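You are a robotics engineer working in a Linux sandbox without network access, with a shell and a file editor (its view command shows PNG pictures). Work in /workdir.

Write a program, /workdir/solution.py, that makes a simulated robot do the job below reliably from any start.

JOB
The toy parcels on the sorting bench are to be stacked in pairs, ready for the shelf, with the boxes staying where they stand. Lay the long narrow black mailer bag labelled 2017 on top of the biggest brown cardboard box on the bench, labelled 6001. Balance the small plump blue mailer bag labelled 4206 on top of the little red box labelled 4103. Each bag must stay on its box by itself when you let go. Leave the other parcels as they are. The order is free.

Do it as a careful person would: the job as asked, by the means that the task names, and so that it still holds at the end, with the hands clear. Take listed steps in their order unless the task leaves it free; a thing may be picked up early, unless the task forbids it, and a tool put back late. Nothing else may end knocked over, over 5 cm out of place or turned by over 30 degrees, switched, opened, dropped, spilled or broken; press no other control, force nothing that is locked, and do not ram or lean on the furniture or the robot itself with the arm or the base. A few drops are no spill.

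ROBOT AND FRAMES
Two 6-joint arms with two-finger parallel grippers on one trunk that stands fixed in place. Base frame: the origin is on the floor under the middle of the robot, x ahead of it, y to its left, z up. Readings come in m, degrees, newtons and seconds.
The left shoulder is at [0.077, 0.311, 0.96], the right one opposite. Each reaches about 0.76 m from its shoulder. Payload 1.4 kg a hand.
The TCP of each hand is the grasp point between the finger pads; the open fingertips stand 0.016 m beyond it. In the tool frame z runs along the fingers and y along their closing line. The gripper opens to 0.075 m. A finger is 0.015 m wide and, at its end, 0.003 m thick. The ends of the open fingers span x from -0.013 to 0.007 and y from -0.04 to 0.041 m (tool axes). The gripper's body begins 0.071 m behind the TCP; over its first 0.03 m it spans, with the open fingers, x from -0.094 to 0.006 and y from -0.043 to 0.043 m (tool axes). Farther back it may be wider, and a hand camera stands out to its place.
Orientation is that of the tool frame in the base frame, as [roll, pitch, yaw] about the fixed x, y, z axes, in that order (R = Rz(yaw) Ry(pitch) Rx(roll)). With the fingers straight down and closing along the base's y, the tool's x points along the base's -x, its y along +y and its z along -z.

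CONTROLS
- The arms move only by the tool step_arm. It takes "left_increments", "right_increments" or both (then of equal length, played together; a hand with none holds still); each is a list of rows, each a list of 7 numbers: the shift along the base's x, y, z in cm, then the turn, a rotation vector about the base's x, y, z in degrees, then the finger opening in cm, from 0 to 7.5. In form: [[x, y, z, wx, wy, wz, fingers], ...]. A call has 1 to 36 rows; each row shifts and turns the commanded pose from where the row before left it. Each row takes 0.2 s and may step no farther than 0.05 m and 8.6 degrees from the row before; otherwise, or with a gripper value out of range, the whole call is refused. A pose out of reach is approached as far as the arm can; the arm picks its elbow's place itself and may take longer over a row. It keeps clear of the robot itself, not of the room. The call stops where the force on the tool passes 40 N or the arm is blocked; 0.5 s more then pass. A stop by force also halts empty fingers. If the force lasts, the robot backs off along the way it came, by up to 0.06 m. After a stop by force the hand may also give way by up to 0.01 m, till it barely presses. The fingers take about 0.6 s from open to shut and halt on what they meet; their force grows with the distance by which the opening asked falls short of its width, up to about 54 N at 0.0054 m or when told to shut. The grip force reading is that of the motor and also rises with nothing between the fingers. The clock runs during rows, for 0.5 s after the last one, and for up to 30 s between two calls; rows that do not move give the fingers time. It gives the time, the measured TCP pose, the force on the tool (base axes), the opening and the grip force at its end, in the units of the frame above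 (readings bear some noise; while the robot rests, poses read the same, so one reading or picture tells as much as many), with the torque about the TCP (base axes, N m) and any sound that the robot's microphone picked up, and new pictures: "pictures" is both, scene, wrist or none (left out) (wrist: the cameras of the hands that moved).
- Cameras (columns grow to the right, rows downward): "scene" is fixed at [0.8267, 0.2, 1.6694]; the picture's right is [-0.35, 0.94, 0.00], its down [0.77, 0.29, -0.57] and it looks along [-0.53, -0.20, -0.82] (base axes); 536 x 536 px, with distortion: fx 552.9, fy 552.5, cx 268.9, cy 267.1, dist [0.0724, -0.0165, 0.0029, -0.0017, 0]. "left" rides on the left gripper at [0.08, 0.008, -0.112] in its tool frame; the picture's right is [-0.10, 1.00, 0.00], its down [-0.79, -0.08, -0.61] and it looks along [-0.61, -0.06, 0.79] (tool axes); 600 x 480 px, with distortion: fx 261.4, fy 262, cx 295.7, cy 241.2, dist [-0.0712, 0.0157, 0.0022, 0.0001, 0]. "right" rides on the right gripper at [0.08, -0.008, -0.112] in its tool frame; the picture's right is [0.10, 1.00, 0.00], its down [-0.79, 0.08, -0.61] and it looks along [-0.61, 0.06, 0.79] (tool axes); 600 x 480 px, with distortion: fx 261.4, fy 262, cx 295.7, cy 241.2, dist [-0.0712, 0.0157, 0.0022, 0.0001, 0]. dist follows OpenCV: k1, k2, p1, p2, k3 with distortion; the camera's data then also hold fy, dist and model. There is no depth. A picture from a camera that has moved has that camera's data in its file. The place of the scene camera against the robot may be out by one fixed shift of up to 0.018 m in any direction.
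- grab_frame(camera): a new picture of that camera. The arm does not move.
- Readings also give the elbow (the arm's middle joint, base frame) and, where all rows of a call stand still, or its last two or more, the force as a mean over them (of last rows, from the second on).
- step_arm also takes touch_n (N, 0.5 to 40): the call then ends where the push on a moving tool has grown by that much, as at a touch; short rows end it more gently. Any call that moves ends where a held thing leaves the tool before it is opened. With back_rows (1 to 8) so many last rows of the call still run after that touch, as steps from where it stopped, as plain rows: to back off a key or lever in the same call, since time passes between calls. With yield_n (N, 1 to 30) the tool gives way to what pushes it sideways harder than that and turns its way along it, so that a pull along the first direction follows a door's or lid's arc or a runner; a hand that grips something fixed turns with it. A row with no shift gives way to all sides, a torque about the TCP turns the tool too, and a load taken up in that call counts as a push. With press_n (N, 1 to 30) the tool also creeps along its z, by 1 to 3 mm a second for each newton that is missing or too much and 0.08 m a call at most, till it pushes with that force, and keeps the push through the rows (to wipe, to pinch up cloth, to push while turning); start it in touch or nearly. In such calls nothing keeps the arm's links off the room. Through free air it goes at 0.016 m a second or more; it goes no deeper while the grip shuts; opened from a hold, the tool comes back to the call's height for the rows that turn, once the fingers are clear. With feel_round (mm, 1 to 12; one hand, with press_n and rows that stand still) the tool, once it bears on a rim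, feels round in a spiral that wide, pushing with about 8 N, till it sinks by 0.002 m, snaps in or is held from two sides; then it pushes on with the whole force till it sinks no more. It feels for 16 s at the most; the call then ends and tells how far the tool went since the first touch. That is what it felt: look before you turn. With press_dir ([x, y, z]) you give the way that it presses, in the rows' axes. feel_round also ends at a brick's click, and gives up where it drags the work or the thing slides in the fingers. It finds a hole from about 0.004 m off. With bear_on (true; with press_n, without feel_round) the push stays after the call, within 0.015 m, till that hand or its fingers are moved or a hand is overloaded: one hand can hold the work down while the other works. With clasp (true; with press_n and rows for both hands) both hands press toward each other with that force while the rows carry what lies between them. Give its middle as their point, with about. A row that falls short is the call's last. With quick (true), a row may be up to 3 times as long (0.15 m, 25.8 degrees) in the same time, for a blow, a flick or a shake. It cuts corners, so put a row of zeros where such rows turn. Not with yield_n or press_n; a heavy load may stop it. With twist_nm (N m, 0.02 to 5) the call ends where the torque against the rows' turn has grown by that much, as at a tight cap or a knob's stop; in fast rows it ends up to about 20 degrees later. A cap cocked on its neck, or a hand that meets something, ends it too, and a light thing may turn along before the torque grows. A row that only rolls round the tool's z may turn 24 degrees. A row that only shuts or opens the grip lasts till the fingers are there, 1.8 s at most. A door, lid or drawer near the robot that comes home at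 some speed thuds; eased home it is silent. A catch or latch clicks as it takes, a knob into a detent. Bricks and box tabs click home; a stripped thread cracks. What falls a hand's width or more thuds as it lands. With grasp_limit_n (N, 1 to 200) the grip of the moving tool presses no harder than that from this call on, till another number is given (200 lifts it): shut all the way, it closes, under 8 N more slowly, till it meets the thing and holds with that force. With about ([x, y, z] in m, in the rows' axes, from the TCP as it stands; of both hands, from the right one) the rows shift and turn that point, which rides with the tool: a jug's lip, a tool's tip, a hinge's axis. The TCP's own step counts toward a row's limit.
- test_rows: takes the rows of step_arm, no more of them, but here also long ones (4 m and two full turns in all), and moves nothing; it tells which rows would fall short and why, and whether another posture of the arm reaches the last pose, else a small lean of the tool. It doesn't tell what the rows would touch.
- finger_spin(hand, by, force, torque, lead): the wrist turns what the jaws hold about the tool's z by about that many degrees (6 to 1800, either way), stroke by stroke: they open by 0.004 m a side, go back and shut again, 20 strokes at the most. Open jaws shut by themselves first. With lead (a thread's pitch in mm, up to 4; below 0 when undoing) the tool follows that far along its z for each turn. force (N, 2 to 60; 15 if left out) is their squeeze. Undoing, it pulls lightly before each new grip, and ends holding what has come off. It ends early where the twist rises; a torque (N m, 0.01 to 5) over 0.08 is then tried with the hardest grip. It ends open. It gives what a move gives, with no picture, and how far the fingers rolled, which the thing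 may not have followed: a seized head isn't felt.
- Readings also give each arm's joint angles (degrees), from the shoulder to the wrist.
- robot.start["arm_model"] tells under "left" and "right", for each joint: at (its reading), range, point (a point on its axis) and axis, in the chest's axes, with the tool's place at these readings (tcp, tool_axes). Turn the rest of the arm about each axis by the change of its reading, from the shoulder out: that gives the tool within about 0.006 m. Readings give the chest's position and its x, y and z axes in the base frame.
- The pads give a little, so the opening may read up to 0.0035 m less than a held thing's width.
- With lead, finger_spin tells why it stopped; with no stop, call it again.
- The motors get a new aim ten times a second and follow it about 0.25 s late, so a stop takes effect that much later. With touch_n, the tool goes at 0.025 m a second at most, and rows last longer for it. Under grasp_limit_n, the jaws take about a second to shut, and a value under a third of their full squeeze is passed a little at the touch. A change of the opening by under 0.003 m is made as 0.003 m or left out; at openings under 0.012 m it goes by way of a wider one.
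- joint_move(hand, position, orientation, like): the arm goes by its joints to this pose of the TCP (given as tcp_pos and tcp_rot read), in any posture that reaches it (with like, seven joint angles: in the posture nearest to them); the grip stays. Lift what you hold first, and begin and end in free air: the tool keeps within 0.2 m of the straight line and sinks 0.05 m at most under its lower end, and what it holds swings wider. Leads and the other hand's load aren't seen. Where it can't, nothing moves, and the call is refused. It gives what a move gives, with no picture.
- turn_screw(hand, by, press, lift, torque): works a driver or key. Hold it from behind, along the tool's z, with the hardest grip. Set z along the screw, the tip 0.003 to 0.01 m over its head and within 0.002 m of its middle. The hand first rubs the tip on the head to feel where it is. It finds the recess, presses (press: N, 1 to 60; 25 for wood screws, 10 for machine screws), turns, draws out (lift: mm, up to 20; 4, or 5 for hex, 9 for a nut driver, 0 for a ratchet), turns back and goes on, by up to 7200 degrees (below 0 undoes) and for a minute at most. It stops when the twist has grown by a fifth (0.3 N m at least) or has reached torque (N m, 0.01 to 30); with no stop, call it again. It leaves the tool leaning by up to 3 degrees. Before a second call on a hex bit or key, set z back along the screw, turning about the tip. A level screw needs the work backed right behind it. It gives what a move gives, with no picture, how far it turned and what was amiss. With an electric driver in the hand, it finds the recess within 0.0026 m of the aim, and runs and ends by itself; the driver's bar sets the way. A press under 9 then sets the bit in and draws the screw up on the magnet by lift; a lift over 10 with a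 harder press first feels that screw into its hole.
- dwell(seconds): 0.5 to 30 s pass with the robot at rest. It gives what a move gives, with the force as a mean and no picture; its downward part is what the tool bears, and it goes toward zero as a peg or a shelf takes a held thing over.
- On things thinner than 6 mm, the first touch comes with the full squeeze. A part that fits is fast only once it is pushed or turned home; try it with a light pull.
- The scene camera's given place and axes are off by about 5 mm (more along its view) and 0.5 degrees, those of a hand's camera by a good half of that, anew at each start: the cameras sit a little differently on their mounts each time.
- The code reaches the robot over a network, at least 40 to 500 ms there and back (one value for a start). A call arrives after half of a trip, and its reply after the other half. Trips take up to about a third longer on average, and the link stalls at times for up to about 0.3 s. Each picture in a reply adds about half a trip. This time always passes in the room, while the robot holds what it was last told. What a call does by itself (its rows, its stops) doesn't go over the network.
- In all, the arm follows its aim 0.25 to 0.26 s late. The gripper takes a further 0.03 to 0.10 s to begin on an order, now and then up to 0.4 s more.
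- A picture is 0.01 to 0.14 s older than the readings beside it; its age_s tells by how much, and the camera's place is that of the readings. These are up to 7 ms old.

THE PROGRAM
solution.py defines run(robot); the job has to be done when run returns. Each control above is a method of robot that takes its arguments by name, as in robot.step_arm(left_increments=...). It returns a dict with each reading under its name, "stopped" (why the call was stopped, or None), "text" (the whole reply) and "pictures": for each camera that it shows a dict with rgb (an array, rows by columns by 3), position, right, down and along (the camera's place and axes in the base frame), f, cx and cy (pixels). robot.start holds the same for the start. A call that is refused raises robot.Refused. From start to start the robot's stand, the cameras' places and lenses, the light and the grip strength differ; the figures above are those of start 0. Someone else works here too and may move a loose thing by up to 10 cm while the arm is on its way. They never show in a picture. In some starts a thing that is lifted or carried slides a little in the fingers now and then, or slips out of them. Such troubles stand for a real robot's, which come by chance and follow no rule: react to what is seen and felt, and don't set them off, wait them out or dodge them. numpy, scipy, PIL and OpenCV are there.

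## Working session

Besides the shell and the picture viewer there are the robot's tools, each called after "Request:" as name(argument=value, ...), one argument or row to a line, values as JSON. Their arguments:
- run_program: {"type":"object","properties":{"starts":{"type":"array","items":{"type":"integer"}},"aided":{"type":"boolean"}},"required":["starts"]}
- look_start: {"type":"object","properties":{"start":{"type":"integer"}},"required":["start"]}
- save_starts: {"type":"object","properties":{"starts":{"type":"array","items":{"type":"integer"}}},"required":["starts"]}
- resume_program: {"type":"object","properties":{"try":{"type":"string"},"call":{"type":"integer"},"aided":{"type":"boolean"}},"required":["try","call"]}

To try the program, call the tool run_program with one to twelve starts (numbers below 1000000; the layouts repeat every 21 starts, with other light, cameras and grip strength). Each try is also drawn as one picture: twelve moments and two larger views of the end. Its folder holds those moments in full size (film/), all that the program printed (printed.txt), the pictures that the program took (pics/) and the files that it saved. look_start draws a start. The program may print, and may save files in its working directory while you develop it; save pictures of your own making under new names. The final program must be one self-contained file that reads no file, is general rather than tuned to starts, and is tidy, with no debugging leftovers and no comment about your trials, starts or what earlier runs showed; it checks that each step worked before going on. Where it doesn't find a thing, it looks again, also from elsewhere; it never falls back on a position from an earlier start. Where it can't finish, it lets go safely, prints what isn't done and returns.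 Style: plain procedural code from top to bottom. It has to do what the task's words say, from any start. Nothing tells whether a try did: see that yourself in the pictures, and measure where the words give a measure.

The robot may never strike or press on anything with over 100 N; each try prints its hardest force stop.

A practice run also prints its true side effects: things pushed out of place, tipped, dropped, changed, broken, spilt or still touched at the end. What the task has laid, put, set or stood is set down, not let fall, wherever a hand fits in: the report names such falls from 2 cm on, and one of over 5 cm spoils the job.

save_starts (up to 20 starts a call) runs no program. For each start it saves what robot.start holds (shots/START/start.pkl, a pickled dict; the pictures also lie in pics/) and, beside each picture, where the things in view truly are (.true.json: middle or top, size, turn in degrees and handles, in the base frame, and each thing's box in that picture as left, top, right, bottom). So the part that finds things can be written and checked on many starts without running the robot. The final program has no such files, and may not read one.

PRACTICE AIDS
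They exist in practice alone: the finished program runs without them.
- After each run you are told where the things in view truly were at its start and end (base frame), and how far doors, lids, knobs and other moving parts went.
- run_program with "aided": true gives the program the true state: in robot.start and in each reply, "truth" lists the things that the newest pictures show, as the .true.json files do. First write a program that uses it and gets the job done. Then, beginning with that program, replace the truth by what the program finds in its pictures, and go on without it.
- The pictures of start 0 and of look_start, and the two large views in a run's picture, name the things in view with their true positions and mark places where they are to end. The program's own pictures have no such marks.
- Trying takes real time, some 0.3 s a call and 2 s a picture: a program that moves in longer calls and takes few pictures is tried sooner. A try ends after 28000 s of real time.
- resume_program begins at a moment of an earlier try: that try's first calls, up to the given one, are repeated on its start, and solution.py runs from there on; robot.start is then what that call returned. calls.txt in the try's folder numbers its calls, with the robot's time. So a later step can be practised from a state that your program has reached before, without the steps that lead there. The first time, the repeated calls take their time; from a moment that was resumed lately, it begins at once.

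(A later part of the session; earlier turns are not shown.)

View /workdir/pics/m0.png

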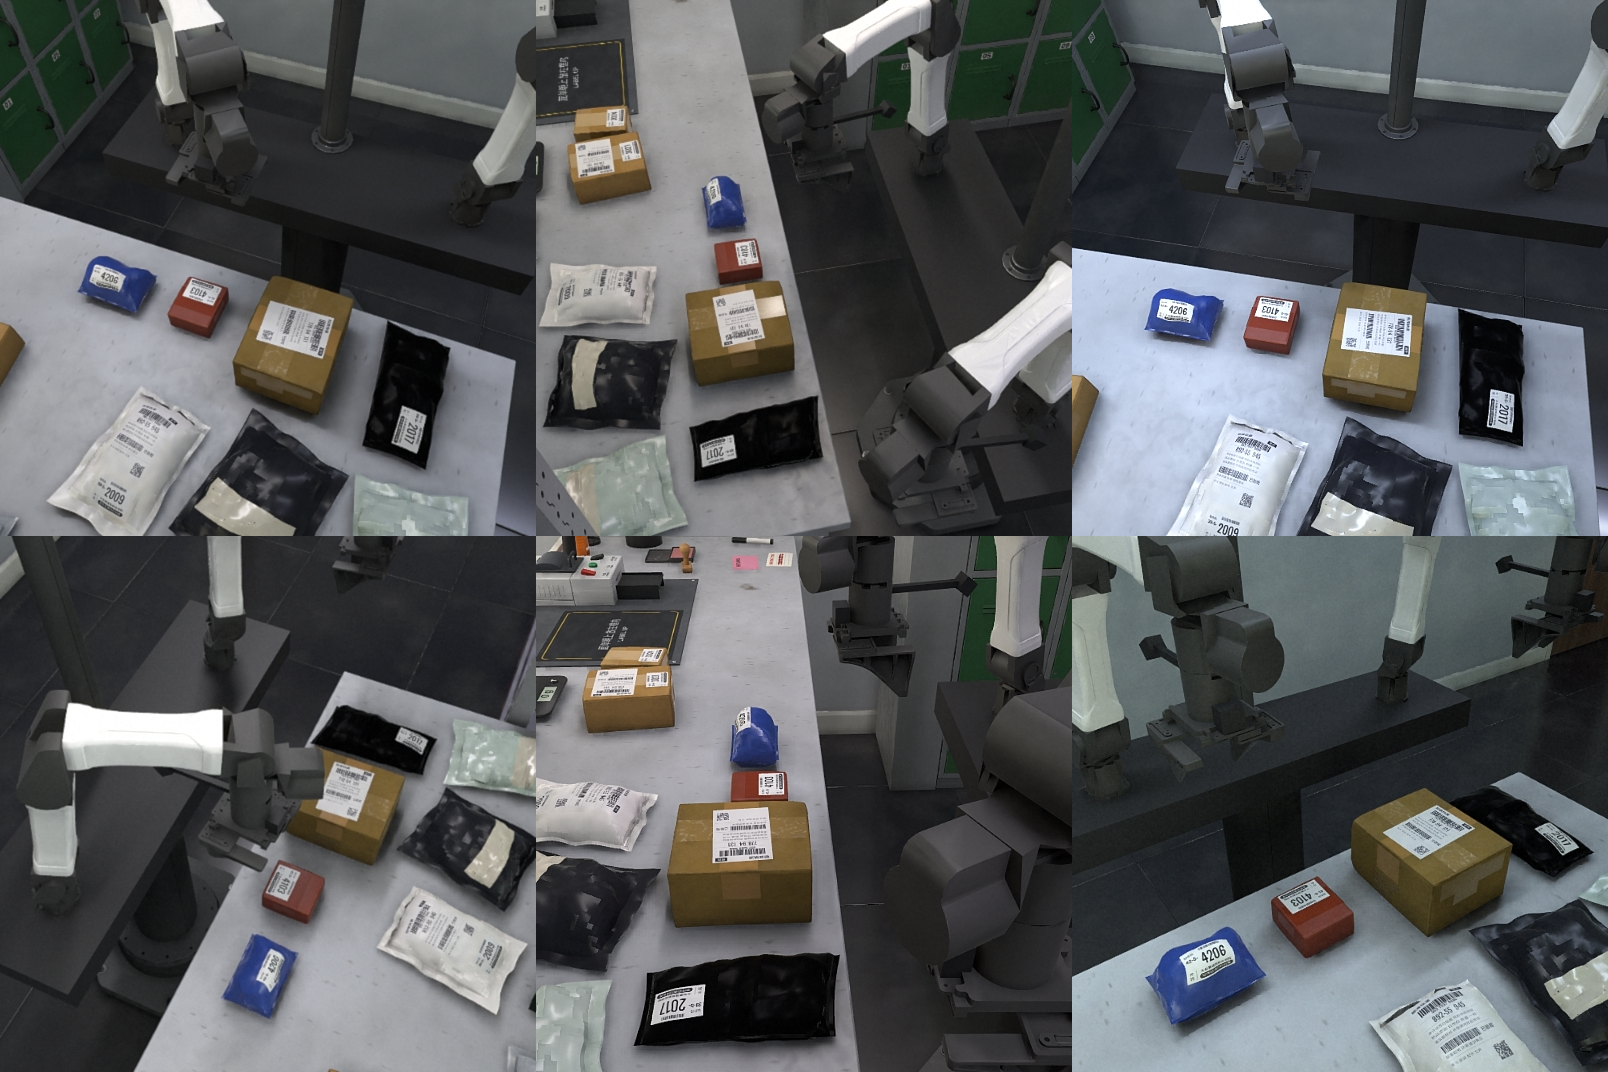

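View /workdir/pics/m6.png

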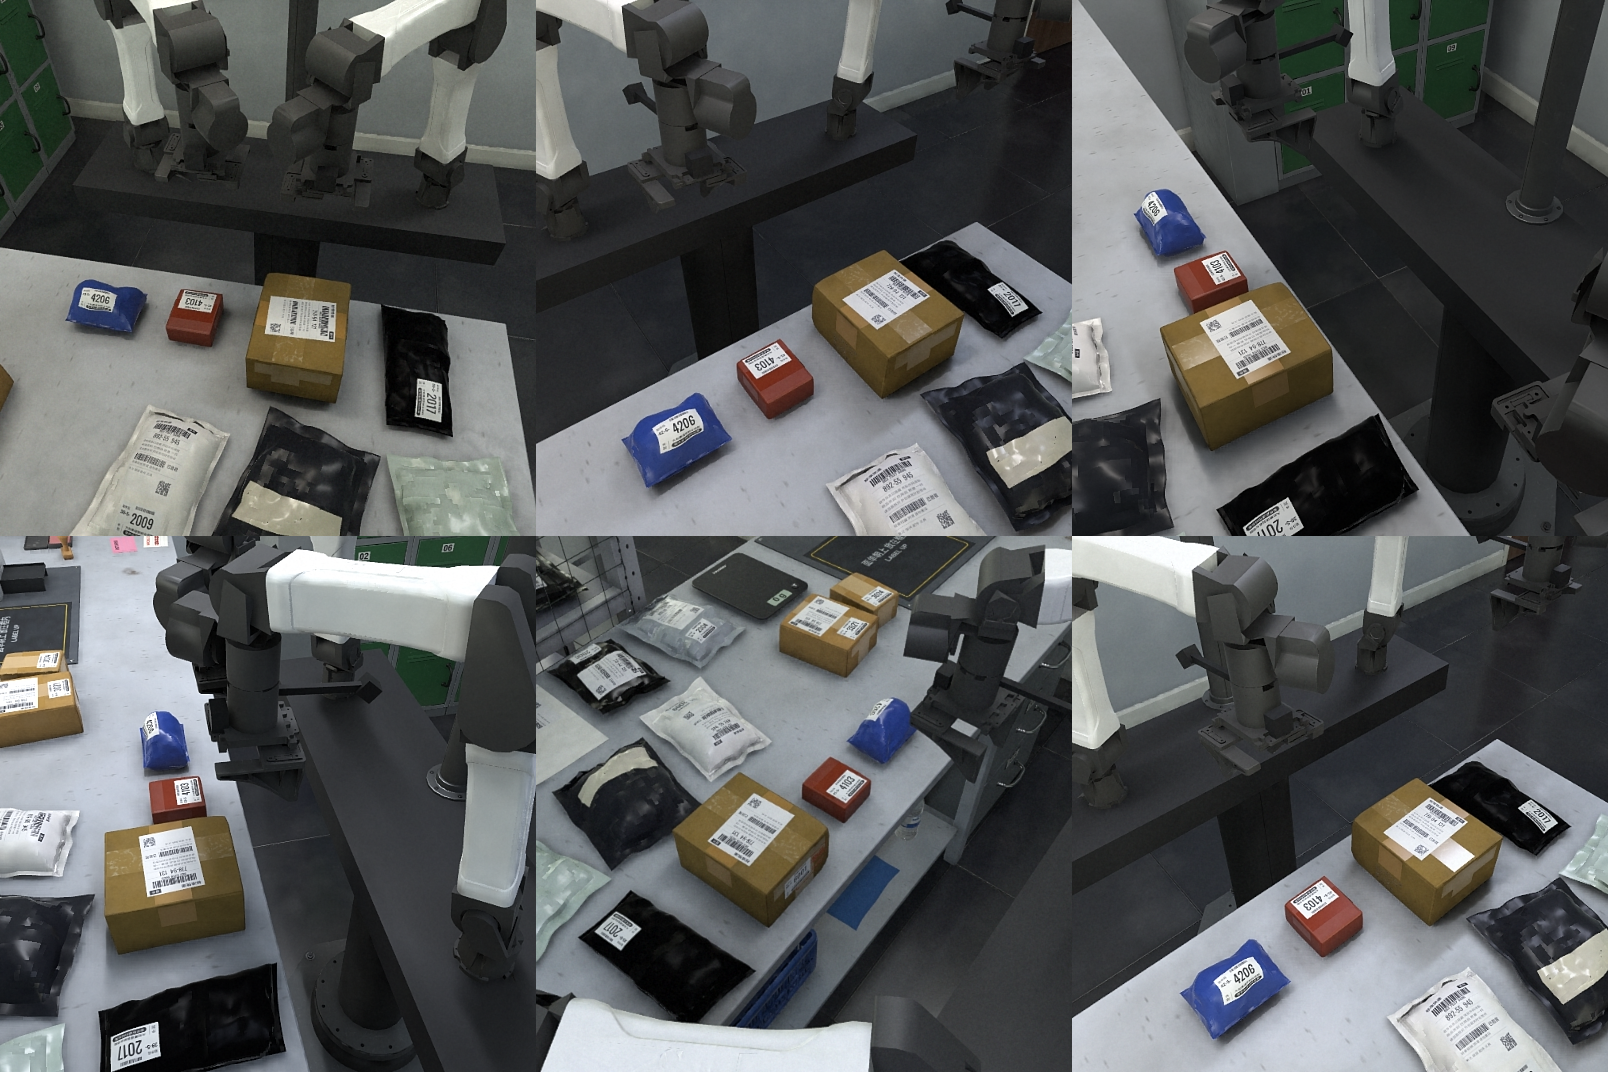

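View /workdir/pics/m12.png

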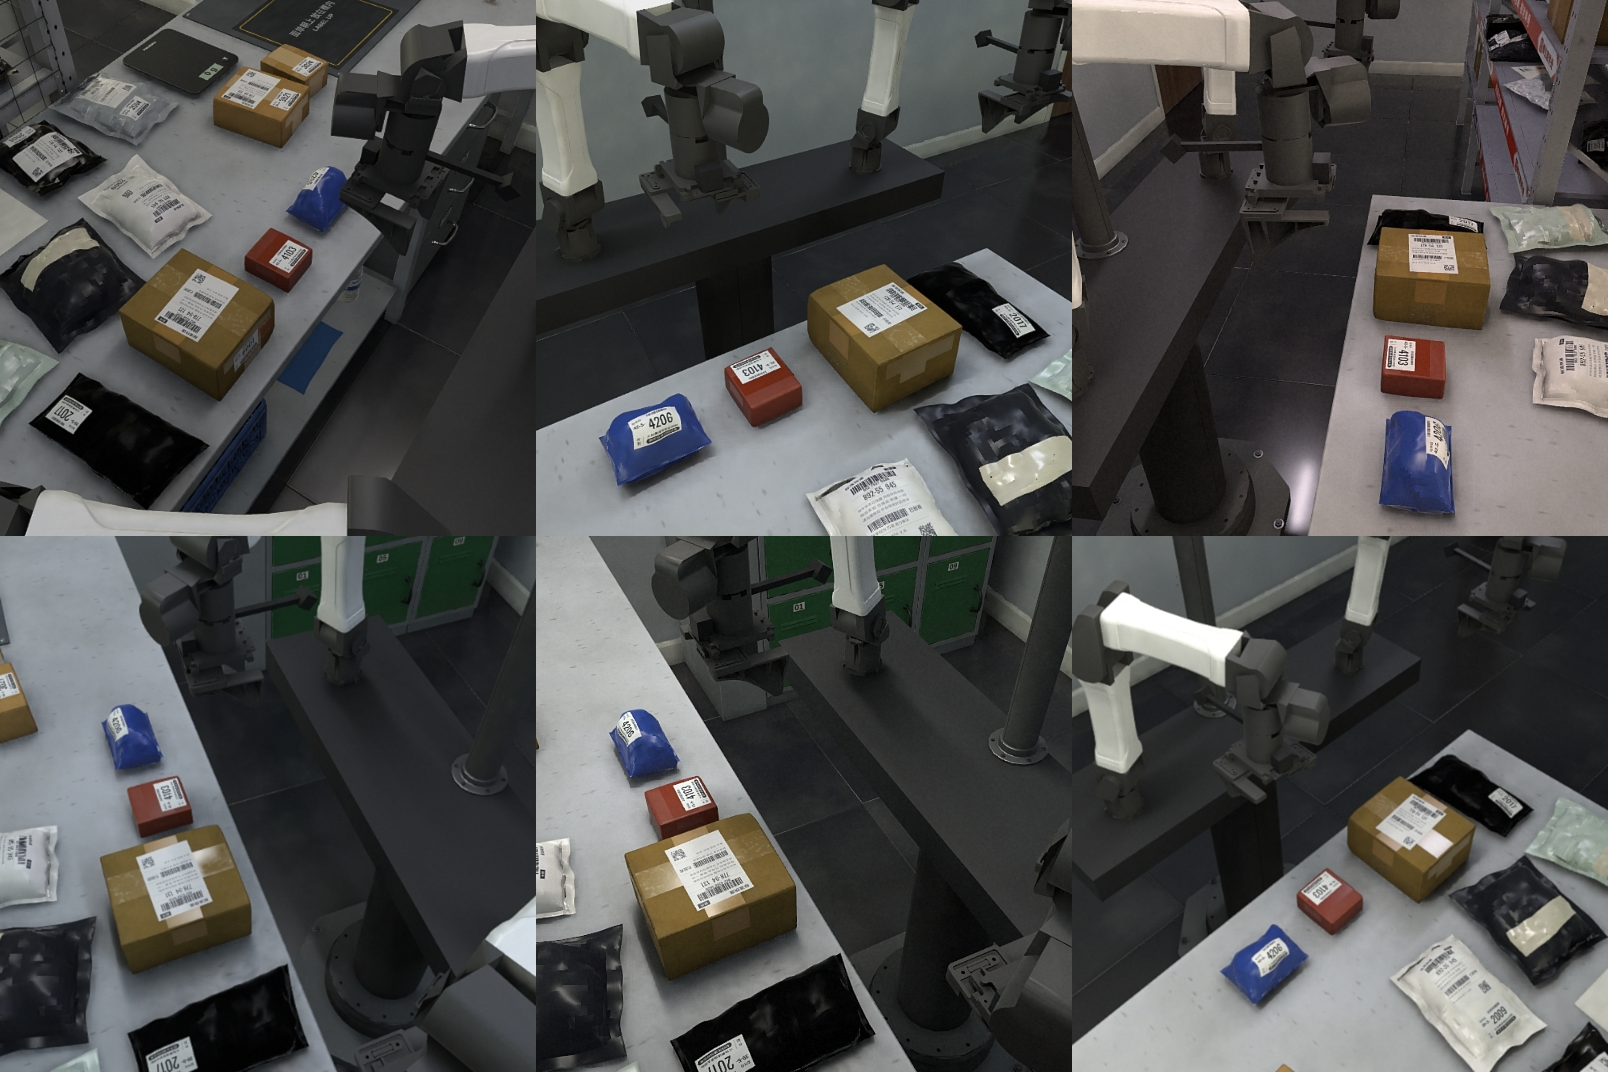

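```bash
cd /workdir; python3 -c "
import cv2,numpy as np,json
for idx,name in ((2,'blue'),(0,'black')):
    tiles=[]
    for s in range(20):
        im=cv2.imread(f'shots/{s}/pics/000_scene.png')
        b=json.load(open(f'shots/{s}/pics/000_scene.true.json'))['things'][idx]['box']
        cx,cy=(b[0]+b[2])/2,(b[1]+b[3])/2; r=max(b[2]-b[0],b[3]-b[1])/2+10
        k=150/r
        M=np.array([[k,0,150-k*cx],[0,k,150-k*cy]])
        t=cv2.warpAffine(im,M,(300,300),flags=cv2.INTER_CUBIC)
        if idx==0: t=(255*(t/255.)**0.55).astype(np.uint8)
        tiles.append(t)
    cv2.imwrite(f'pics/{name}.png',np.vstack([np.hstack(tiles[i:i+5]) for i in range(0,20,5)]))
"
```

```text
(no output)
```

View /workdir/pics/blue.png

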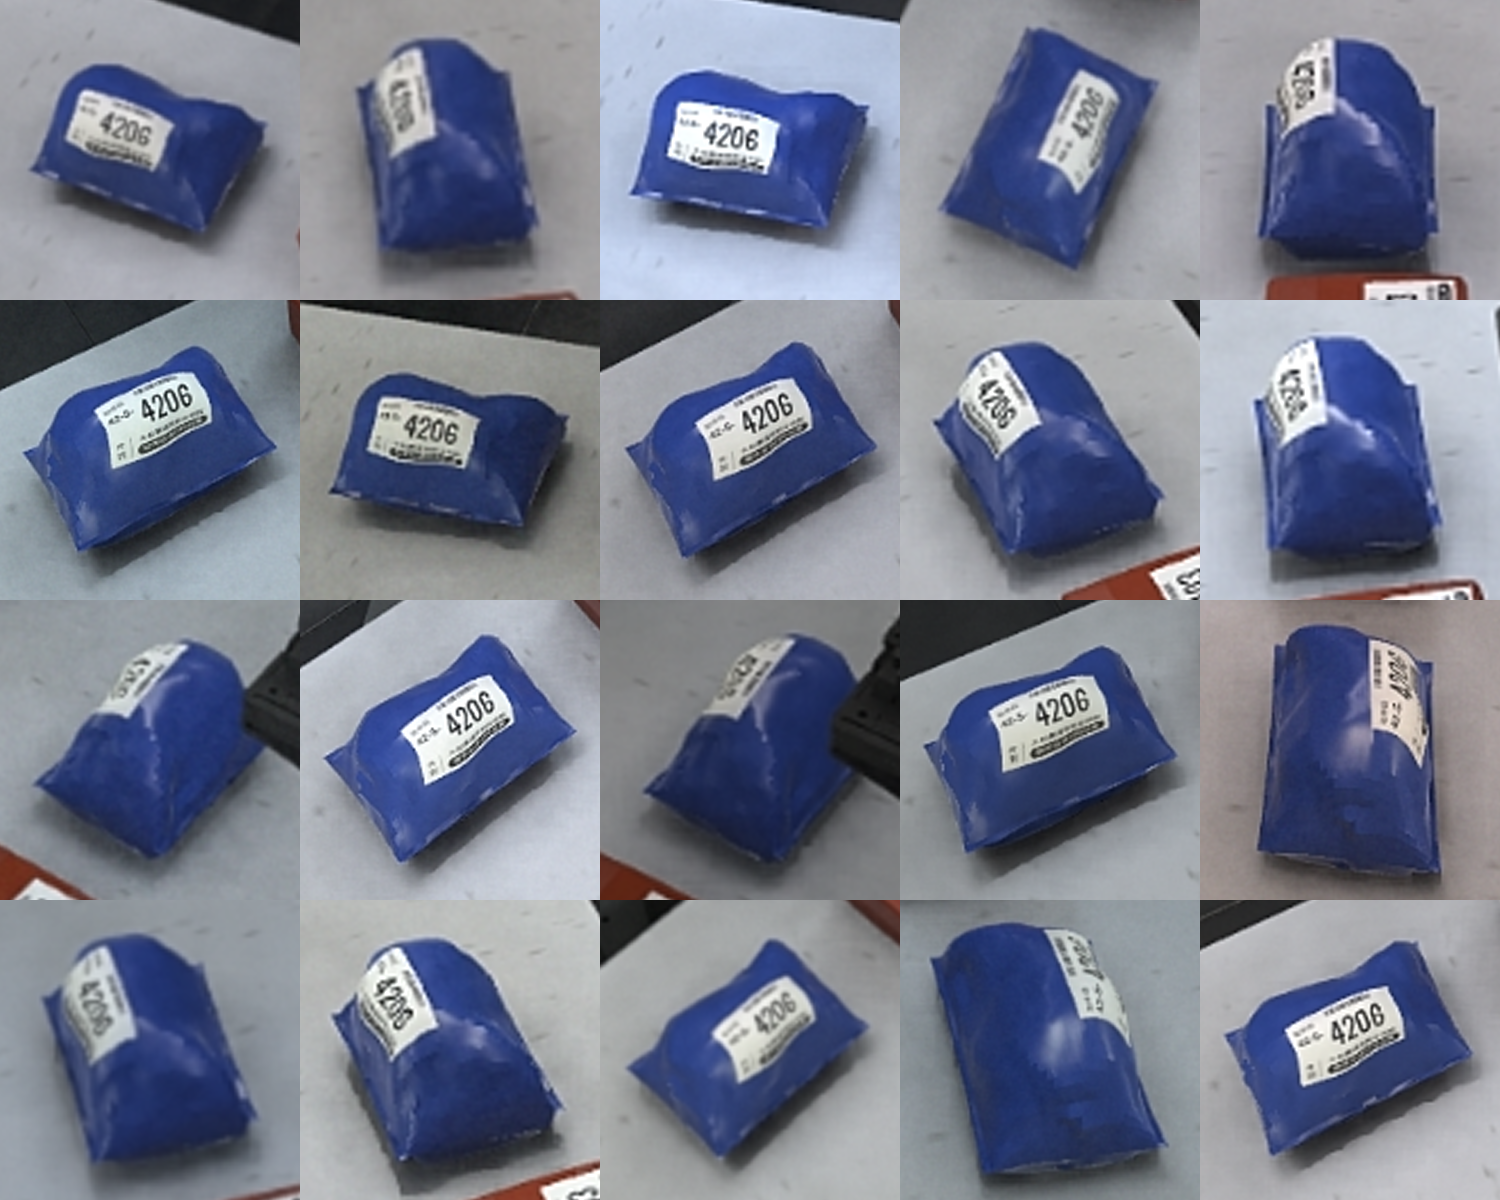

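View /workdir/pics/black.png

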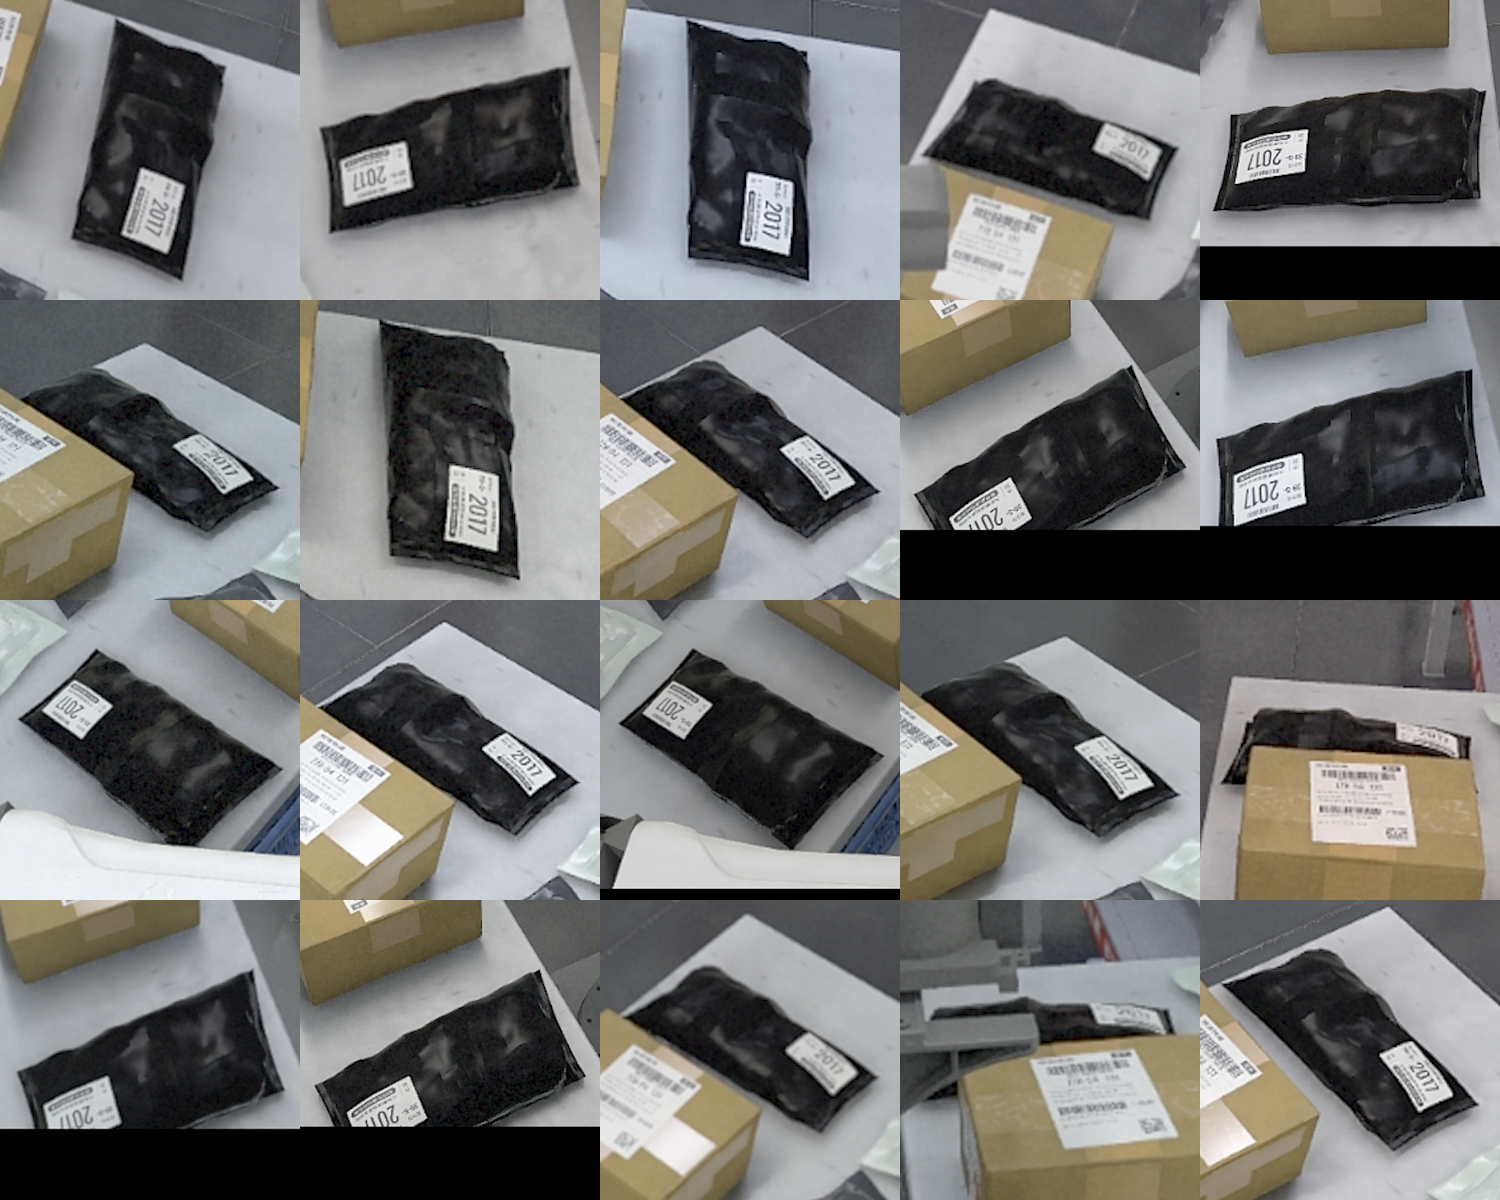

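```bash
mkdir -p /workdir/dev && cd /workdir/dev && cat > kin.py <<'EOF'
import numpy as np, pickle
from scipy.spatial.transform import Rotation as Rot
from scipy.optimize import least_squares
S=pickle.load(open('/workdir/shots/0/start.pkl','rb'))
def fk(hand,q,S=S,pts=False):
    m=S['arm_model'][hand]
    R=np.eye(3); t=np.zeros(3); P=[]
    for a,p,ax,qi in zip(m['at'],m['point'],m['axis'],q):
        P.append(R@np.array(p)+t+[0,0,.96])
        ax=np.array(ax)
        if np.linalg.norm(ax)<.5: continue
        Ri=Rot.from_rotvec(ax/np.linalg.norm(ax)*np.radians(qi-a)).as_matrix()
        ti=np.array(p)-Ri@np.array(p)
        t=R@ti+t; R=R@Ri
    pos=R@np.array(m['tcp'])+t+[0,0,.96]; Rt=R@np.array(m['tool_axes']).T
    return (pos,Rt,P) if pts else (pos,Rt)
def ik(hand,pos,Rt,q0=None,S=S):
    m=S['arm_model'][hand]; idx=[0,1,3,4,5,6]
    lo=np.array([m['range'][i][0] for i in idx]); hi=np.array([m['range'][i][1] for i in idx])
    q0=np.array(m['at'] if q0 is None else q0)
    def full(x):
        q=np.zeros(7); q[idx]=x; return q
    def res(x):
        p,R=fk(hand,full(x),S)
        return np.r_[(p-pos)*100,Rot.from_matrix(R@Rt.T).as_rotvec()*20]
    r=least_squares(res,np.clip(q0[idx],lo+1,hi-1),bounds=(lo,hi))
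    return full(r.x),np.linalg.norm(r.fun)
def frame(z,x):
    z=np.array(z,float); z/=np.linalg.norm(z); x=np.array(x,float); x-=z*(x@z); x/=np.linalg.norm(x)
    return np.c_[x,np.cross(z,x),z]
if __name__=='__main__':
    np.set_printoptions(precision=3,suppress=True,linewidth=200)
    for name,hand,p in (('black left side','left',[.416,.32,.80]),('black left side','left',[.516,.27,.80])):
        for tilt in (0,30,45,60,75,90):
            a=np.radians(tilt)
            for sx in (1,-1):
                R=frame([0,-np.sin(a),-np.cos(a)],[sx,0,0])
                q,e=ik(hand,np.array(p),R)
                print(name,p,tilt,sx,q.round(0),round(e,2))
    for p in ([.32,.276,.80],[.42,.226,.80]):
        for tilt in (30,45,60,75,90):
            a=np.radians(tilt)
            for sx in (1,-1):
                R=frame([np.sin(a),0,-np.cos(a)],[0,sx,0])
                q,e=ik('left',np.array(p),R)
                print('near end',p,tilt,sx,q.round(0),round(e,2))
    for p in ([.41,-.27,.83],[.51,-.32,.83],[.4,-.11,.87],[.5,-.16,.87]):
        for sx in (1,-1):
            q,e=ik('right',np.array(p),frame([0,0,-1],[0,sx,0])); print('blue',p,sx,q.round(0),round(e,2))
EOF
python3 kin.py
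```

```text
black left side [0.416, 0.32, 0.8] 0 1 [-29.  26.   0. 121.  38.  73. 118.] 14.56
black left side [0.416, 0.32, 0.8] 0 -1 [-3. 38.  0. 96. 46. 90. -3.] 0.0
black left side [0.416, 0.32, 0.8] 30 1 [-31.  46.   0. 101.  64.  55. 118.] 9.67
black left side [0.416, 0.32, 0.8] 30 -1 [-14.  45.   0.  89.  54.  61. -17.] 0.0
black left side [0.416, 0.32, 0.8] 45 1 [-31.  53.   0.  95.  73.  47. 118.] 6.56
black left side [0.416, 0.32, 0.8] 45 -1 [-19.  53.   0.  82.  63.  48. -26.] 0.0
black left side [0.416, 0.32, 0.8] 60 1 [-30.  59.   0.  91.  80.  40. 118.] 3.08
black left side [0.416, 0.32, 0.8] 60 -1 [-22.  64.   0.  71.  78.  37. -39.] 0.0
black left side [0.416, 0.32, 0.8] 75 1 [-30.  65.   0.  88.  88.  33. 115.] 0.16
black left side [0.416, 0.32, 0.8] 75 -1 [-24.  71.   0.  67.  88.  27. -51.] 1.88
black left side [0.416, 0.32, 0.8] 90 1 [-30.  68.   0.  93.  88.  26. 109.] 4.05
black left side [0.416, 0.32, 0.8] 90 -1 [-25.  72.   0.  72.  88.  19. -55.] 5.54
black left side [0.516, 0.27, 0.8] 0 1 [-17.  48.   0.  84.  56.  71. 118.] 18.22
black left side [0.516, 0.27, 0.8] 0 -1 [ 3. 62.  0. 52. 66. 90.  3.] 0.0
black left side [0.516, 0.27, 0.8] 30 1 [-20.  70.   0.  57.  88.  49. 118.] 12.86
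black left side [0.516, 0.27, 0.8] 30 -1 [-6. 66.  0. 50. 68. 60. -7.] 0.0
black left side [0.516, 0.27, 0.8] 45 1 [-20.  71.   0.  62.  88.  38. 118.] 9.54
black left side [0.516, 0.27, 0.8] 45 -1 [-10.  73.   0.  42.  75.  46. -14.] 0.0
black left side [0.516, 0.27, 0.8] 60 1 [-20.  73.   0.  66.  88.  29. 118.] 6.18
black left side [0.516, 0.27, 0.8] 60 -1 [-13.  84.   0.  27.  88.  32. -23.] 0.4
black left side [0.516, 0.27, 0.8] 75 1 [-19.  74.   0.  70.  88.  20. 118.] 3.54
black left side [0.516, 0.27, 0.8] 75 -1 [-15.  85.   0.  33.  88.  20. -29.] 2.27
black left side [0.516, 0.27, 0.8] 90 1 [-17.  75.   0.  73.  88.  11. 118.] 4.3
black left side [0.516, 0.27, 0.8] 90 -1 [-15.  88.   0.  36.  88.   8. -33.] 4.72
near end [0.32, 0.276, 0.8] 30 1 [ 21.   0.   0. 162. -10. 100. -72.] 0.0
near end [0.32, 0.276, 0.8] 30 -1 [ -6.  -2.   0. 165. -12.  87.  84.] 0.0
near end [0.32, 0.276, 0.8] 45 1 [ 26.   9.   0. 174. -45. 108. -71.] 0.0
near end [0.32, 0.276, 0.8] 45 -1 [ -8.   6.   0. 175. -44.  84.  84.] 0.86
near end [0.32, 0.276, 0.8] 60 1 [ 33.  40.   0. 175. -88. 121. -70.] 1.89
near end [0.32, 0.276, 0.8] 60 -1 [-15.  39.   0. 175. -88.  73.  80.] 3.65
near end [0.32, 0.276, 0.8] 75 1 [ 42.  39.   0. 175. -88. 133. -65.] 4.99
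near end [0.32, 0.276, 0.8] 75 -1 [-23.  36.   0. 175. -88.  62.  75.] 6.76
near end [0.32, 0.276, 0.8] 90 1 [ 57.  48.   0. 170. -88. 156. -54.] 8.53
near end [0.32, 0.276, 0.8] 90 -1 [-35.  34.   0. 175. -88.  45.  67.] 10.49
near end [0.42, 0.226, 0.8] 30 1 [ 23.  20.   0. 136.  -4. 101. -70.] 0.0
near end [0.42, 0.226, 0.8] 30 -1 [  6.  16.   0. 142.  -8.  93.  95.] 0.0
near end [0.42, 0.226, 0.8] 45 1 [ 26.  22.   0. 148. -32. 108. -71.] 0.0
near end [0.42, 0.226, 0.8] 45 -1 [  7.  20.   0. 155. -39.  95.  95.] 0.0
near end [0.42, 0.226, 0.8] 60 1 [ 29.  35.   0. 156. -68. 115. -75.] 0.0
near end [0.42, 0.226, 0.8] 60 -1 [  8.  37.   0. 162. -79.  97.  94.] 0.0
near end [0.42, 0.226, 0.8] 75 1 [ 32.  47.   0. 155. -88. 121. -77.] 2.04
near end [0.42, 0.226, 0.8] 75 -1 [  9.  40.   0. 162. -88.  99.  93.] 3.57
near end [0.42, 0.226, 0.8] 90 1 [ 35.  48.   0. 150. -88. 130. -76.] 6.38
near end [0.42, 0.226, 0.8] 90 -1 [ 10.  38.   0. 161. -88. 101.  91.] 8.14
blue [0.41, -0.27, 0.83] 1 [ -2.  25.   0. 109.  46.  90.  88.] 0.0
blue [0.41, -0.27, 0.83] -1 [ 12.  27.   0. 107.  46.  90. -78.] 0.0
blue [0.51, -0.32, 0.83] 1 [-8. 47.  0. 73. 60. 90. 82.] 0.0
blue [0.51, -0.32, 0.83] -1 [  3.  46.   0.  75.  59.  90. -87.] 0.0
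blue [0.4, -0.11, 0.87] 1 [ 23.  25.   0.  99.  56.  90. 113.] 0.0
blue [0.4, -0.11, 0.87] -1 [ 35.  35.   0.  85.  61.  90. -55.] 0.0
blue [0.5, -0.16, 0.87] 1 [ 12.  43.   0.  70.  67.  90. 102.] 0.0
blue [0.5, -0.16, 0.87] -1 [ 23.  51.   0.  56.  73.  90. -67.] 0.0
```

```bash
cd /workdir/dev && cat > lib0.py <<'EOF'
import numpy as np, cv2, pickle
from scipy.spatial.transform import Rotation as Rot
np.set_printoptions(precision=4,suppress=True,linewidth=200)
def frame(z,x):
    z=np.array(z,float); z/=np.linalg.norm(z); x=np.array(x,float); x=x-z*(x@z); x/=np.linalg.norm(x)
    return np.c_[x,np.cross(z,x),z]
def meas(r,h):
    return np.array(r[h+'_tcp_pos']),Rot.from_euler('xyz',r[h+'_tcp_rot'],degrees=True).as_matrix()
C={}; G={}; LAST={}
def init(robot):
    LAST['r']=robot.start
    for h in ('left','right'):
        C[h]=meas(robot.start,h); G[h]=robot.start[h+'_opening']*100
def rows(h,p,R,g=None,step=.03,rstep=6,n=None):
    p0,R0=C[h]
    p=p0 if p is None else np.array(p,float); R=R0 if R is None else R
    g=G[h] if g is None else g
    d=p-p0; w=Rot.from_matrix(R@R0.T).as_rotvec(degrees=True)
    n=n or max(1,int(np.ceil(max(np.linalg.norm(d)/step,np.linalg.norm(w)/rstep))))
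    C[h]=(p,R); G[h]=g
    return [[*map(float,d*100/n),*map(float,w/n),float(min(7.5,g))] for _ in range(n)]
def show(r,h,tag=''):
    p,R=meas(r,h)
    print(f"{tag} {h} t={r['clock']} p={p} dp={(p-C[h][0])*1000} dr={Rot.from_matrix(R@C[h][1].T).as_rotvec(degrees=True).round(1)} F={r[h+'_wrist_force']} T={r[h+'_ft_torque']} o={r[h+'_opening']} gf={r[h+'_finger_force']} q={r[h+'_joint angles']} stop={r['stopped']}")
def go(robot,h,p=None,R=None,g=None,step=.03,rstep=6,n=None,hold=0,tag='',**kw):
    rw=rows(h,p,R,g,step,rstep,n)+[[0,0,0,0,0,0,float(min(7.5,G[h]))]]*hold
    while len(rw)>36:
        robot.step_arm(**{h+'_increments':rw[:30]}); rw=rw[30:]
    r=robot.step_arm(**{h+'_increments':rw},**kw)
    LAST['r']=r; show(r,h,tag)
    return r
def truth(r):
    for t in r.get('truth',[]) or []: print('   ',t)
EOF
cat > e1.py <<'EOF'
def run(robot):
    init(robot)
    print(robot.start.get('truth'))
    D=frame([0,0,-1],[-1,0,0])
    L=[]
    r=go(robot,'left',[.45,.276,1.0],D,pictures='both'); print(r['text']); L.append(r)
    for i in range(3): go(robot,'left',n=2)
    go(robot,'left',[.45,.276,.99]); go(robot,'left',[.45,.276,.98]); go(robot,'left',[.45,.276,.99]); go(robot,'left',[.45,.276,1.0])
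    L.append(go(robot,'left',[.50,.276,.93],pictures='wrist'))
    L.append(go(robot,'left',[.36,.276,.90],pictures='wrist'))
    L.append(go(robot,'left',[.42,.42,.95]))
    a=np.radians(65)
    L.append(go(robot,'left',[.43,.38,.87],frame([0,-np.sin(a),-np.cos(a)],[-1,0,0]),pictures='both'))
    L.append(go(robot,'left',[.43,.38,.84],frame([0,-np.sin(a),-np.cos(a)],[-1,0,0]),pictures='both'))
    L.append(go(robot,'left',[.42,.42,.95]))
    a=np.radians(35)
    L.append(go(robot,'left',[.30,.30,.95],frame([np.sin(a),0,-np.cos(a)],[-1,0,0])))
    L.append(go(robot,'left',[.30,.30,.87],pictures='both'))
    L.append(go(robot,'right',[.45,-.27,1.0],D,pictures='both'))
    L.append(go(robot,'right',[.41,-.27,.93],frame([0,0,-1],[0,-1,0]),pictures='both'))
    L.append(go(robot,'right',[.41,-.36,.88],frame([0,.6,-.8],[0,-1,0]),pictures='both'))
    L.append(go(robot,'right',[.41,-.36,.83],frame([0,.6,-.8],[0,-1,0]),pictures='both'))
EOF
cat lib0.py e1.py > ../solution.py
```

```text
(no output)
```

Request:
run_program(
  starts=[0],
  aided=true,
)

```text
start 0: the program ran to its end; ended at 32 s after 20 calls; force stops 1, the hardest at 40 N; side effects: mailer is still touched; picture: runs/002_start0/film.png
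truly, at the start (base frame, m): mailer bag middle [0.416, 0.276, 0.805], turned 0.0 degrees; parcel box middle [0.42, 0.08, 0.827], turned -90.0 degrees; mailer bag middle [0.41, -0.27, 0.821], turned -90.0 degrees; parcel box middle [0.4, -0.11, 0.801], turned -90.0 degrees
truly, at the end (base frame, m): mailer bag middle [0.416, 0.276, 0.805], turned 0.0 degrees; parcel box middle [0.42, 0.08, 0.827], turned -90.0 degrees; mailer bag middle [0.41, -0.27, 0.814]; parcel box middle [0.4, -0.11, 0.801], turned -90.0 degrees; parcel box middle [0.65, -0.425, 0.815], turned -84.0 degrees; mailer bag middle [0.682, -0.089, 0.807], turned -90.0 degrees; mailer bag middle [0.665, 0.332, 0.801], turned -90.0 degrees; mailer bag middle [0.661, 0.116, 0.809], turned -90.0 degrees
 -1.6] stop=None
 left t=10.2 p=[0.459  0.3127 0.9341] dp=[-41.   36.7   4.1] dr=[ 0.2 -0.  -0.1] F=[-6.2, 0.0, -0.1] T=[0.03, 0.09, -0.02] o=0.075 gf=0.0 q=[-1.6, 40.5, 0.0, 60.2, 79.3, 90.2, -1.7] stop=None
 left t=11.9 p=[0.325  0.3095 0.9012] dp=[-35.   33.5   1.2] dr=[ 0.2  0.1 -0. ] F=[6.8, -0.6, 1.2] T=[0.0, 0.04, 0.0] o=0.075 gf=0.0 q=[-1.6, 10.8, 0.0, 110.9, 58.4, 90.2, -1.6] stop=None
 left t=13.8 p=[0.3822 0.4546 0.9506] dp=[-37.8  34.6   0.6] dr=[ 0.7 -0.4  0.1] F=[-3.9, -2.0, -1.3] T=[0.04, -0.04, 0.06] o=0.075 gf=0.0 q=[-22.7, 27.7, 0.0, 76.7, 75.0, 90.5, -22.6] stop=None
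 left t=15.8 p=[0.3892 0.4323 0.9081] dp=[-40.8  52.3  38.1] dr=[31.5 -0.7  0.7] F=[-5.8, -3.9, -0.6] T=[0.06, 0.0, 0.04] o=0.075 gf=0.1 q=[-31.2, 44.6, 0.0, 66.0, 87.4, 61.2, -35.6] stop=None
 left t=17.0 p=[0.3885 0.4317 0.88  ] dp=[-41.5  51.7  40. ] dr=[31.4 -0.7  0.6] F=[-0.6, -0.3, 0.9] T=[0.0, 0.05, 0.05] o=0.075 gf=0.1 q=[-31.2, 45.8, 0.0, 70.4, 81.9, 61.2, -35.7] stop=None
 left t=18.1 p=[0.3839 0.4384 0.9016] dp=[-36.1  18.4 -48.4] dr=[30.6 -0.1  0.5] F=[1.8, 0.2, 0.3] T=[0.02, 0.0, -0.03] o=0.075 gf=0.1 q=[-32.4, 45.8, 0.0, 66.1, 87.9, 61.2, -37.1] stop=None
 left t=21.3 p=[0.2787 0.3308 0.9049] dp=[-21.3  30.8 -45.1] dr=[20.3  1.5 15.4] F=[0.0, 1.7, 0.7] T=[-0.04, 0.0, -0.07] o=0.075 gf=0.0 q=[12.8, -26.3, 0.0, 147.5, 31.7, 121.8, 14.0] stop=None
 left t=22.6 p=[0.2775 0.332  0.8319] dp=[-22.5  32.  -38.1] dr=[20.4  1.8 15.5] F=[-0.5, -1.1, 2.6] T=[-0.03, 0.05, 0.01] o=0.075 gf=0.0 q=[12.6, -14.3, 0.0, 159.7, 7.7, 121.9, 13.9] stop=None
 right t=24.9 p=[ 0.4151 -0.2375  1.0007] dp=[-34.9  32.5   0.7] dr=[-0.1 -1.3 -0.1] F=[5.4, 0.6, 1.5] T=[-0.01, -0.06, 0.0] o=0.075 gf=0.2 q=[9.0, 30.0, 0.0, 61.6, 87.1, 90.3, 9.1] stop=None
 right t=28.7 p=[ 0.3722 -0.2371  0.9255] dp=[-37.8  32.9  -4.5] dr=[ 0.1  0.8 -0.3] F=[6.2, 2.0, 2.2] T=[-0.03, 0.08, -0.04] o=0.075 gf=0.0 q=[18.7, 14.5, 0.0, 100.6, 65.7, 89.7, -71.0] stop=None
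 right t=30.9 p=[ 0.3708 -0.3273  0.882 ] dp=[-39.2  32.7   2. ] dr=[ 0.  -0.1  0. ] F=[-2.4, 1.1, 1.0] T=[-0.09, 0.03, 0.01] o=0.075 gf=0.0 q=[-16.5, 19.0, 0.0, 107.1, 65.9, 54.9, -110.4] stop=None
 right t=32.1 p=[ 0.3735 -0.3285  0.8632] dp=[-36.5  31.5  33.2] dr=[-0.2 -0.6  0. ] F=[0.0, -0.4, 0.2] T=[0.02, -0.02, -0.03] o=0.075 gf=0.1 q=[-16.5, 20.8, 0.0, 109.2, 61.5, 54.9, -110.4] stop=stopped in row 2 (right hand): the force on the tool passed its limit at 40 N (the readings are from after the stop); the commanded pose is now the measured one
```

```bash
cd /workdir/runs/002_start0; ls . pics film; head -c 5000 printed.txt; cat calls.txt | cut -c1-400 | head
```

```text
.:
calls.txt
film
film.png
pics
printed.txt
solution.py

film:
00_0s.png
01_2s.png
02_7s.png
03_14s.png
04_16s.png
05_17s.png
06_23s.png
07_25s.png
08_29s.png
09_31s.png
10_32s.png
11_32s.png

pics:
000_left.json
000_left.png
000_right.json
000_right.png
000_scene.json
000_scene.png
001_left.json
001_left.png
001_scene.json
001_scene.png
010_left.json
010_left.png
011_left.json
011_left.png
014_left.json
014_left.png
014_scene.json
014_scene.png
015_left.json
015_left.png
015_scene.json
015_scene.png
018_left.json
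018_left.png
018_scene.json
018_scene.png
019_right.json
019_right.png
019_scene.json
019_scene.png
020_right.json
020_right.png
020_scene.json
020_scene.png
021_right.json
021_right.png
021_scene.json
021_scene.png
022_right.json
022_right.png
022_scene.json
022_scene.png
[{'name': 'mailer bag', 'centre': [0.416, 0.276, 0.805], 'size': [0.235, 0.117, 0.05], 'yaw': 0.0, 'tilt': 0, 'foot_top_z': [0.78, 0.83]}, {'name': 'parcel box', 'centre': [0.42, 0.08, 0.827], 'size': [0.149, 0.18, 0.095], 'yaw': -90.0, 'tilt': 0, 'foot_top_z': [0.78, 0.875]}, {'name': 'mailer bag', 'centre': [0.41, -0.27, 0.821], 'size': [0.12, 0.085, 0.081], 'yaw': -90.0, 'tilt': 0, 'foot_top_z': [0.78, 0.861]}, {'name': 'parcel box', 'centre': [0.4, -0.11, 0.801], 'size': [0.08, 0.09, 0.042], 'yaw': -90.0, 'tilt': 0, 'foot_top_z': [0.78, 0.822]}]
 left t=2.2 p=[0.4129 0.3113 1.0019] dp=[-37.1  35.3   1.9] dr=[ 0.2 -0.5 -0.2] F=[-5.4, 0.5, -3.4] T=[-0.01, 0.0, -0.02] o=0.075 gf=0.1 q=[-1.5, 28.9, 0.0, 63.1, 87.5, 90.2, -1.8] stop=None
clock: 2.2
left_tcp_pos: [0.4129, 0.3113, 1.0019]
left_tcp_rot: [179.8, 0.5, 179.8]
left_wrist_force: [-5.4, 0.5, -3.4]
left_ft_torque: [-0.01, 0.0, -0.02]
left_opening: 0.075
left_finger_force: 0.1
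left_joint angles: [-1.5, 28.9, 0.0, 63.1, 87.5, 90.2, -1.8]
left_elbow: [0.208, 0.304, 1.191]
left hand out of reach, approached as far as the arm can: row 8 (row 8: joint 4 at its end (1 is at the shoulder); short by 0.021 m and 0.0 degrees)
right_tcp_pos: [0.2584, -0.0906, 1.0117]
right_tcp_rot: [179.8, 0.5, -180.0]
right_wrist_force: [0.6, 0.1, 0.6]
right_ft_torque: [0.04, 0.03, -0.01]
right_opening: 0.075
right_finger_force: 0.1
right_joint angles: [41.0, 10.5, 0.0, 85.7, 83.3, 90.2, 40.9]
right_elbow: [0.1119, -0.2548, 1.2199]
left joints allow a turn about the tool's z of: [120.0, -120.0]
chest position: [-0.0002, -0.0, 0.96]
chest axes: [[1.0, -0.0001, 0.0], [0.0001, 1.0, 0.0], [0.0, 0.0, 1.0]]
 left t=3.4 p=[0.4129 0.3113 1.002 ] dp=[-37.1  35.3   2. ] dr=[ 0.2 -0.6 -0.2] F=[-4.8, -0.3, -1.8] T=[0.01, -0.01, -0.08] o=0.075 gf=0.0 q=[-1.5, 28.9, 0.0, 63.0, 87.5, 90.2, -1.8] stop=None
 left t=4.4 p=[0.4129 0.3113 1.002 ] dp=[-37.1  35.3   2. ] dr=[ 0.2 -0.6 -0.2] F=[-5.3, 0.4, -3.0] T=[-0.01, -0.03, -0.06] o=0.075 gf=0.1 q=[-1.5, 28.9, 0.0, 63.0, 87.5, 90.2, -1.8] stop=None
 left t=5.5 p=[0.413  0.3113 1.002 ] dp=[-37.   35.3   2. ] dr=[ 0.2 -0.6 -0.2] F=[-5.5, 0.3, -2.3] T=[0.03, -0.01, -0.02] o=0.075 gf=0.2 q=[-1.5, 28.9, 0.0, 63.0, 87.5, 90.2, -1.8] stop=None
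 left t=6.4 p=[0.4146 0.3117 0.9942] dp=[-35.4  35.7   4.2] dr=[ 0.2 -0.7 -0.2] F=[5.3, -0.1, 3.0] T=[-0.01, 0.03, -0.04] o=0.075 gf=0.1 q=[-1.6, 28.9, 0.0, 64.9, 85.6, 90.2, -1.8] stop=None
 left t=7.2 p=[0.4145 0.3109 0.9813] dp=[-35.5  34.9   1.3] dr=[ 0.2 -0.2 -0.2] F=[2.3, 0.9, 1.8] T=[-0.01, 0.07, -0.02] o=0.075 gf=0.0 q=[-1.5, 28.8, 0.0, 68.0, 82.9, 90.2, -1.6] stop=None
 left t=8.1 p=[0.4136 0.3111 0.9907] dp=[-36.4  35.1   0.7] dr=[ 0.2 -0.3 -0.1] F=[-1.5, 0.7, -0.2] T=[0.01, -0.02, -0.02] o=0.075 gf=0.0 q=[-1.5, 28.9, 0.0, 65.7, 85.1, 90.2, -1.7] stop=None
 left t=8.9 p=[0.4138 0.3108 1.0032] dp=[-36.2  34.8   3.2] dr=[ 0.2 -0.7 -0.2] F=[-6.2, 1.1, -2.8] T=[-0.01, -0.03, 0.0] o=0.075 gf=0.1 q=[-1.5, 29.0, 0.0, 62.6, 87.7, 90.2, -1.6] stop=None
 left t=10.2 p=[0.459  0.3127 0.9341] dp=[-41.   36.7   4.1] dr=[ 0.2 -0.  -0.1] F=[-6.2, 0.0, -0.1] T=[0.03, 0.09, -0.02] o=0.075 gf=0.0 q=[-1.6, 40.5, 0.0, 60.2, 79.3, 90.2, -1.7] stop=None
 left t=11.9 p=[0.325  0.3095 0.9012] dp=[-35.   33.5   1.2] dr=[ 0.2  0.1 -0. ] F=[6.8, -0.6, 1.2] T=[0.0, 0.04, 0.0] o=0.075 gf=0.0 q=[-1.6, 10.8, 0.0, 110.9, 58.4, 90.2, -1.6] stop=None
 left t=13.8 p=[0.3822 0.4546 0.9506] dp=[-37.8  34.6   0.6] dr=[ 0.7 -0.4  0.1] F=[-3.9, -2.0, -1.3] T=[0.04, -0.04, 0.06] o=0.075 gf=0.0 q=[-22.7, 27.7, 0.0, 76.7, 75.0, 90.5, -22.6] stop=None
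 left t=15.8 p=[0.3892 0.4323 0.9081] dp=[-40.8  52.3  38.1] dr=[31.5 -0.7  0.7] F=[-5.8, -3.9, -0.6] T=[0.06, 0.0, 0.04] o=0.075 gf=0.1 q=[-31.2, 44.6, 0.0, 66.0, 87.4, 61.2, -35.6] stop=None
 left t=17.0 p=[0.3885 0.4317 0.88  ] dp=[-41.5  51.7  40. ] dr=[31.4 -0.7  0.6] F=[-0.6, -0.3, 0.9] T=[0.0, 0.05, 0.05] o=0.075 gf=0.1 q=[-31.2, 45.8, 0.0, 70.4, 81.9, 61.2, -35.7] stop=None
 left t=18.1 p=[0.3839 0.4384 0.9016] dp=[-36.1  18.4 -48.4] dr=[30.6 -0.1  0.5] F=[1.8, 0.2, 0.3] T=[0.02, 0.0, -0.03] o=0.075 gf=0.1 q=[-32.4, 45.8, 0.0, 66.1, 87.9, 61.2, -37.1] stop=None
 left t=21.3 p=[0.2787 0.3308 0.9049] dp=[-21.3  30.8 -45.1] dr=[20.3  1.5 15.4] F=[0.0, 1.7, 0.7] T=[-0.04, 0.0, -0.07] o=0.075 gf=0.0 q=[12.8, -26.3, 0.0, 147.5, 31.7, 121.8, 14.0] stop=None
 left t=22.6 p=[0.2775 0.332  0.8319] dp=[-22.5  32.  -38.1] dr=[20.4  1.8 15.5] F=[-0.5, -1.1, 2.6] T=[-0.03, 0.05, 0.01] o=0.075 gf=0.0 q=[12.6, -14.3, 0.0, 159.7, 7.7, 121.9, 13.9] stop=None
 right t=24.9 p=[ 0.4151 -0.2375  1.0007] dp=[-34.9  32.5   0.7] dr=[-0.1 -1.3 -0.1] F=[5.4, 0.6, 1.5] T=[-0.01, -0.06, 0.0] o=0.075 gf=0.2 q=[9.0, 30.0, 0.0, 61.6, 87.1, 90.3, 9.1] stop=None
 right t=28.7 p=[ 0.3722 -0.2371  0.9255] dp=[-37.8  32.9  -4.5] dr=[ 0.1  0.8 -0.3] F=[6.2, 2.0, 2.2] T=[-0.03, 0.08, -0.04] o=0.075 gf=0.0 q=[18.7, 14.5, 0.0, 100.6, 65.7, 89.7, -71.0] stop=None
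 right t=30.9 p=[ 0.3708 -0.3273  0.882 ] dp=[-39.2  32.7   2. ] dr=[ 0.1 2.2 s step_arm
2 3.4 s step_arm
3 4.4 s step_arm
4 5.5 s step_arm
5 6.4 s step_arm
6 7.2 s step_arm
7 8.1 s step_arm
8 8.9 s step_arm
9 10.2 s step_arm
10 11.9 s step_arm
```

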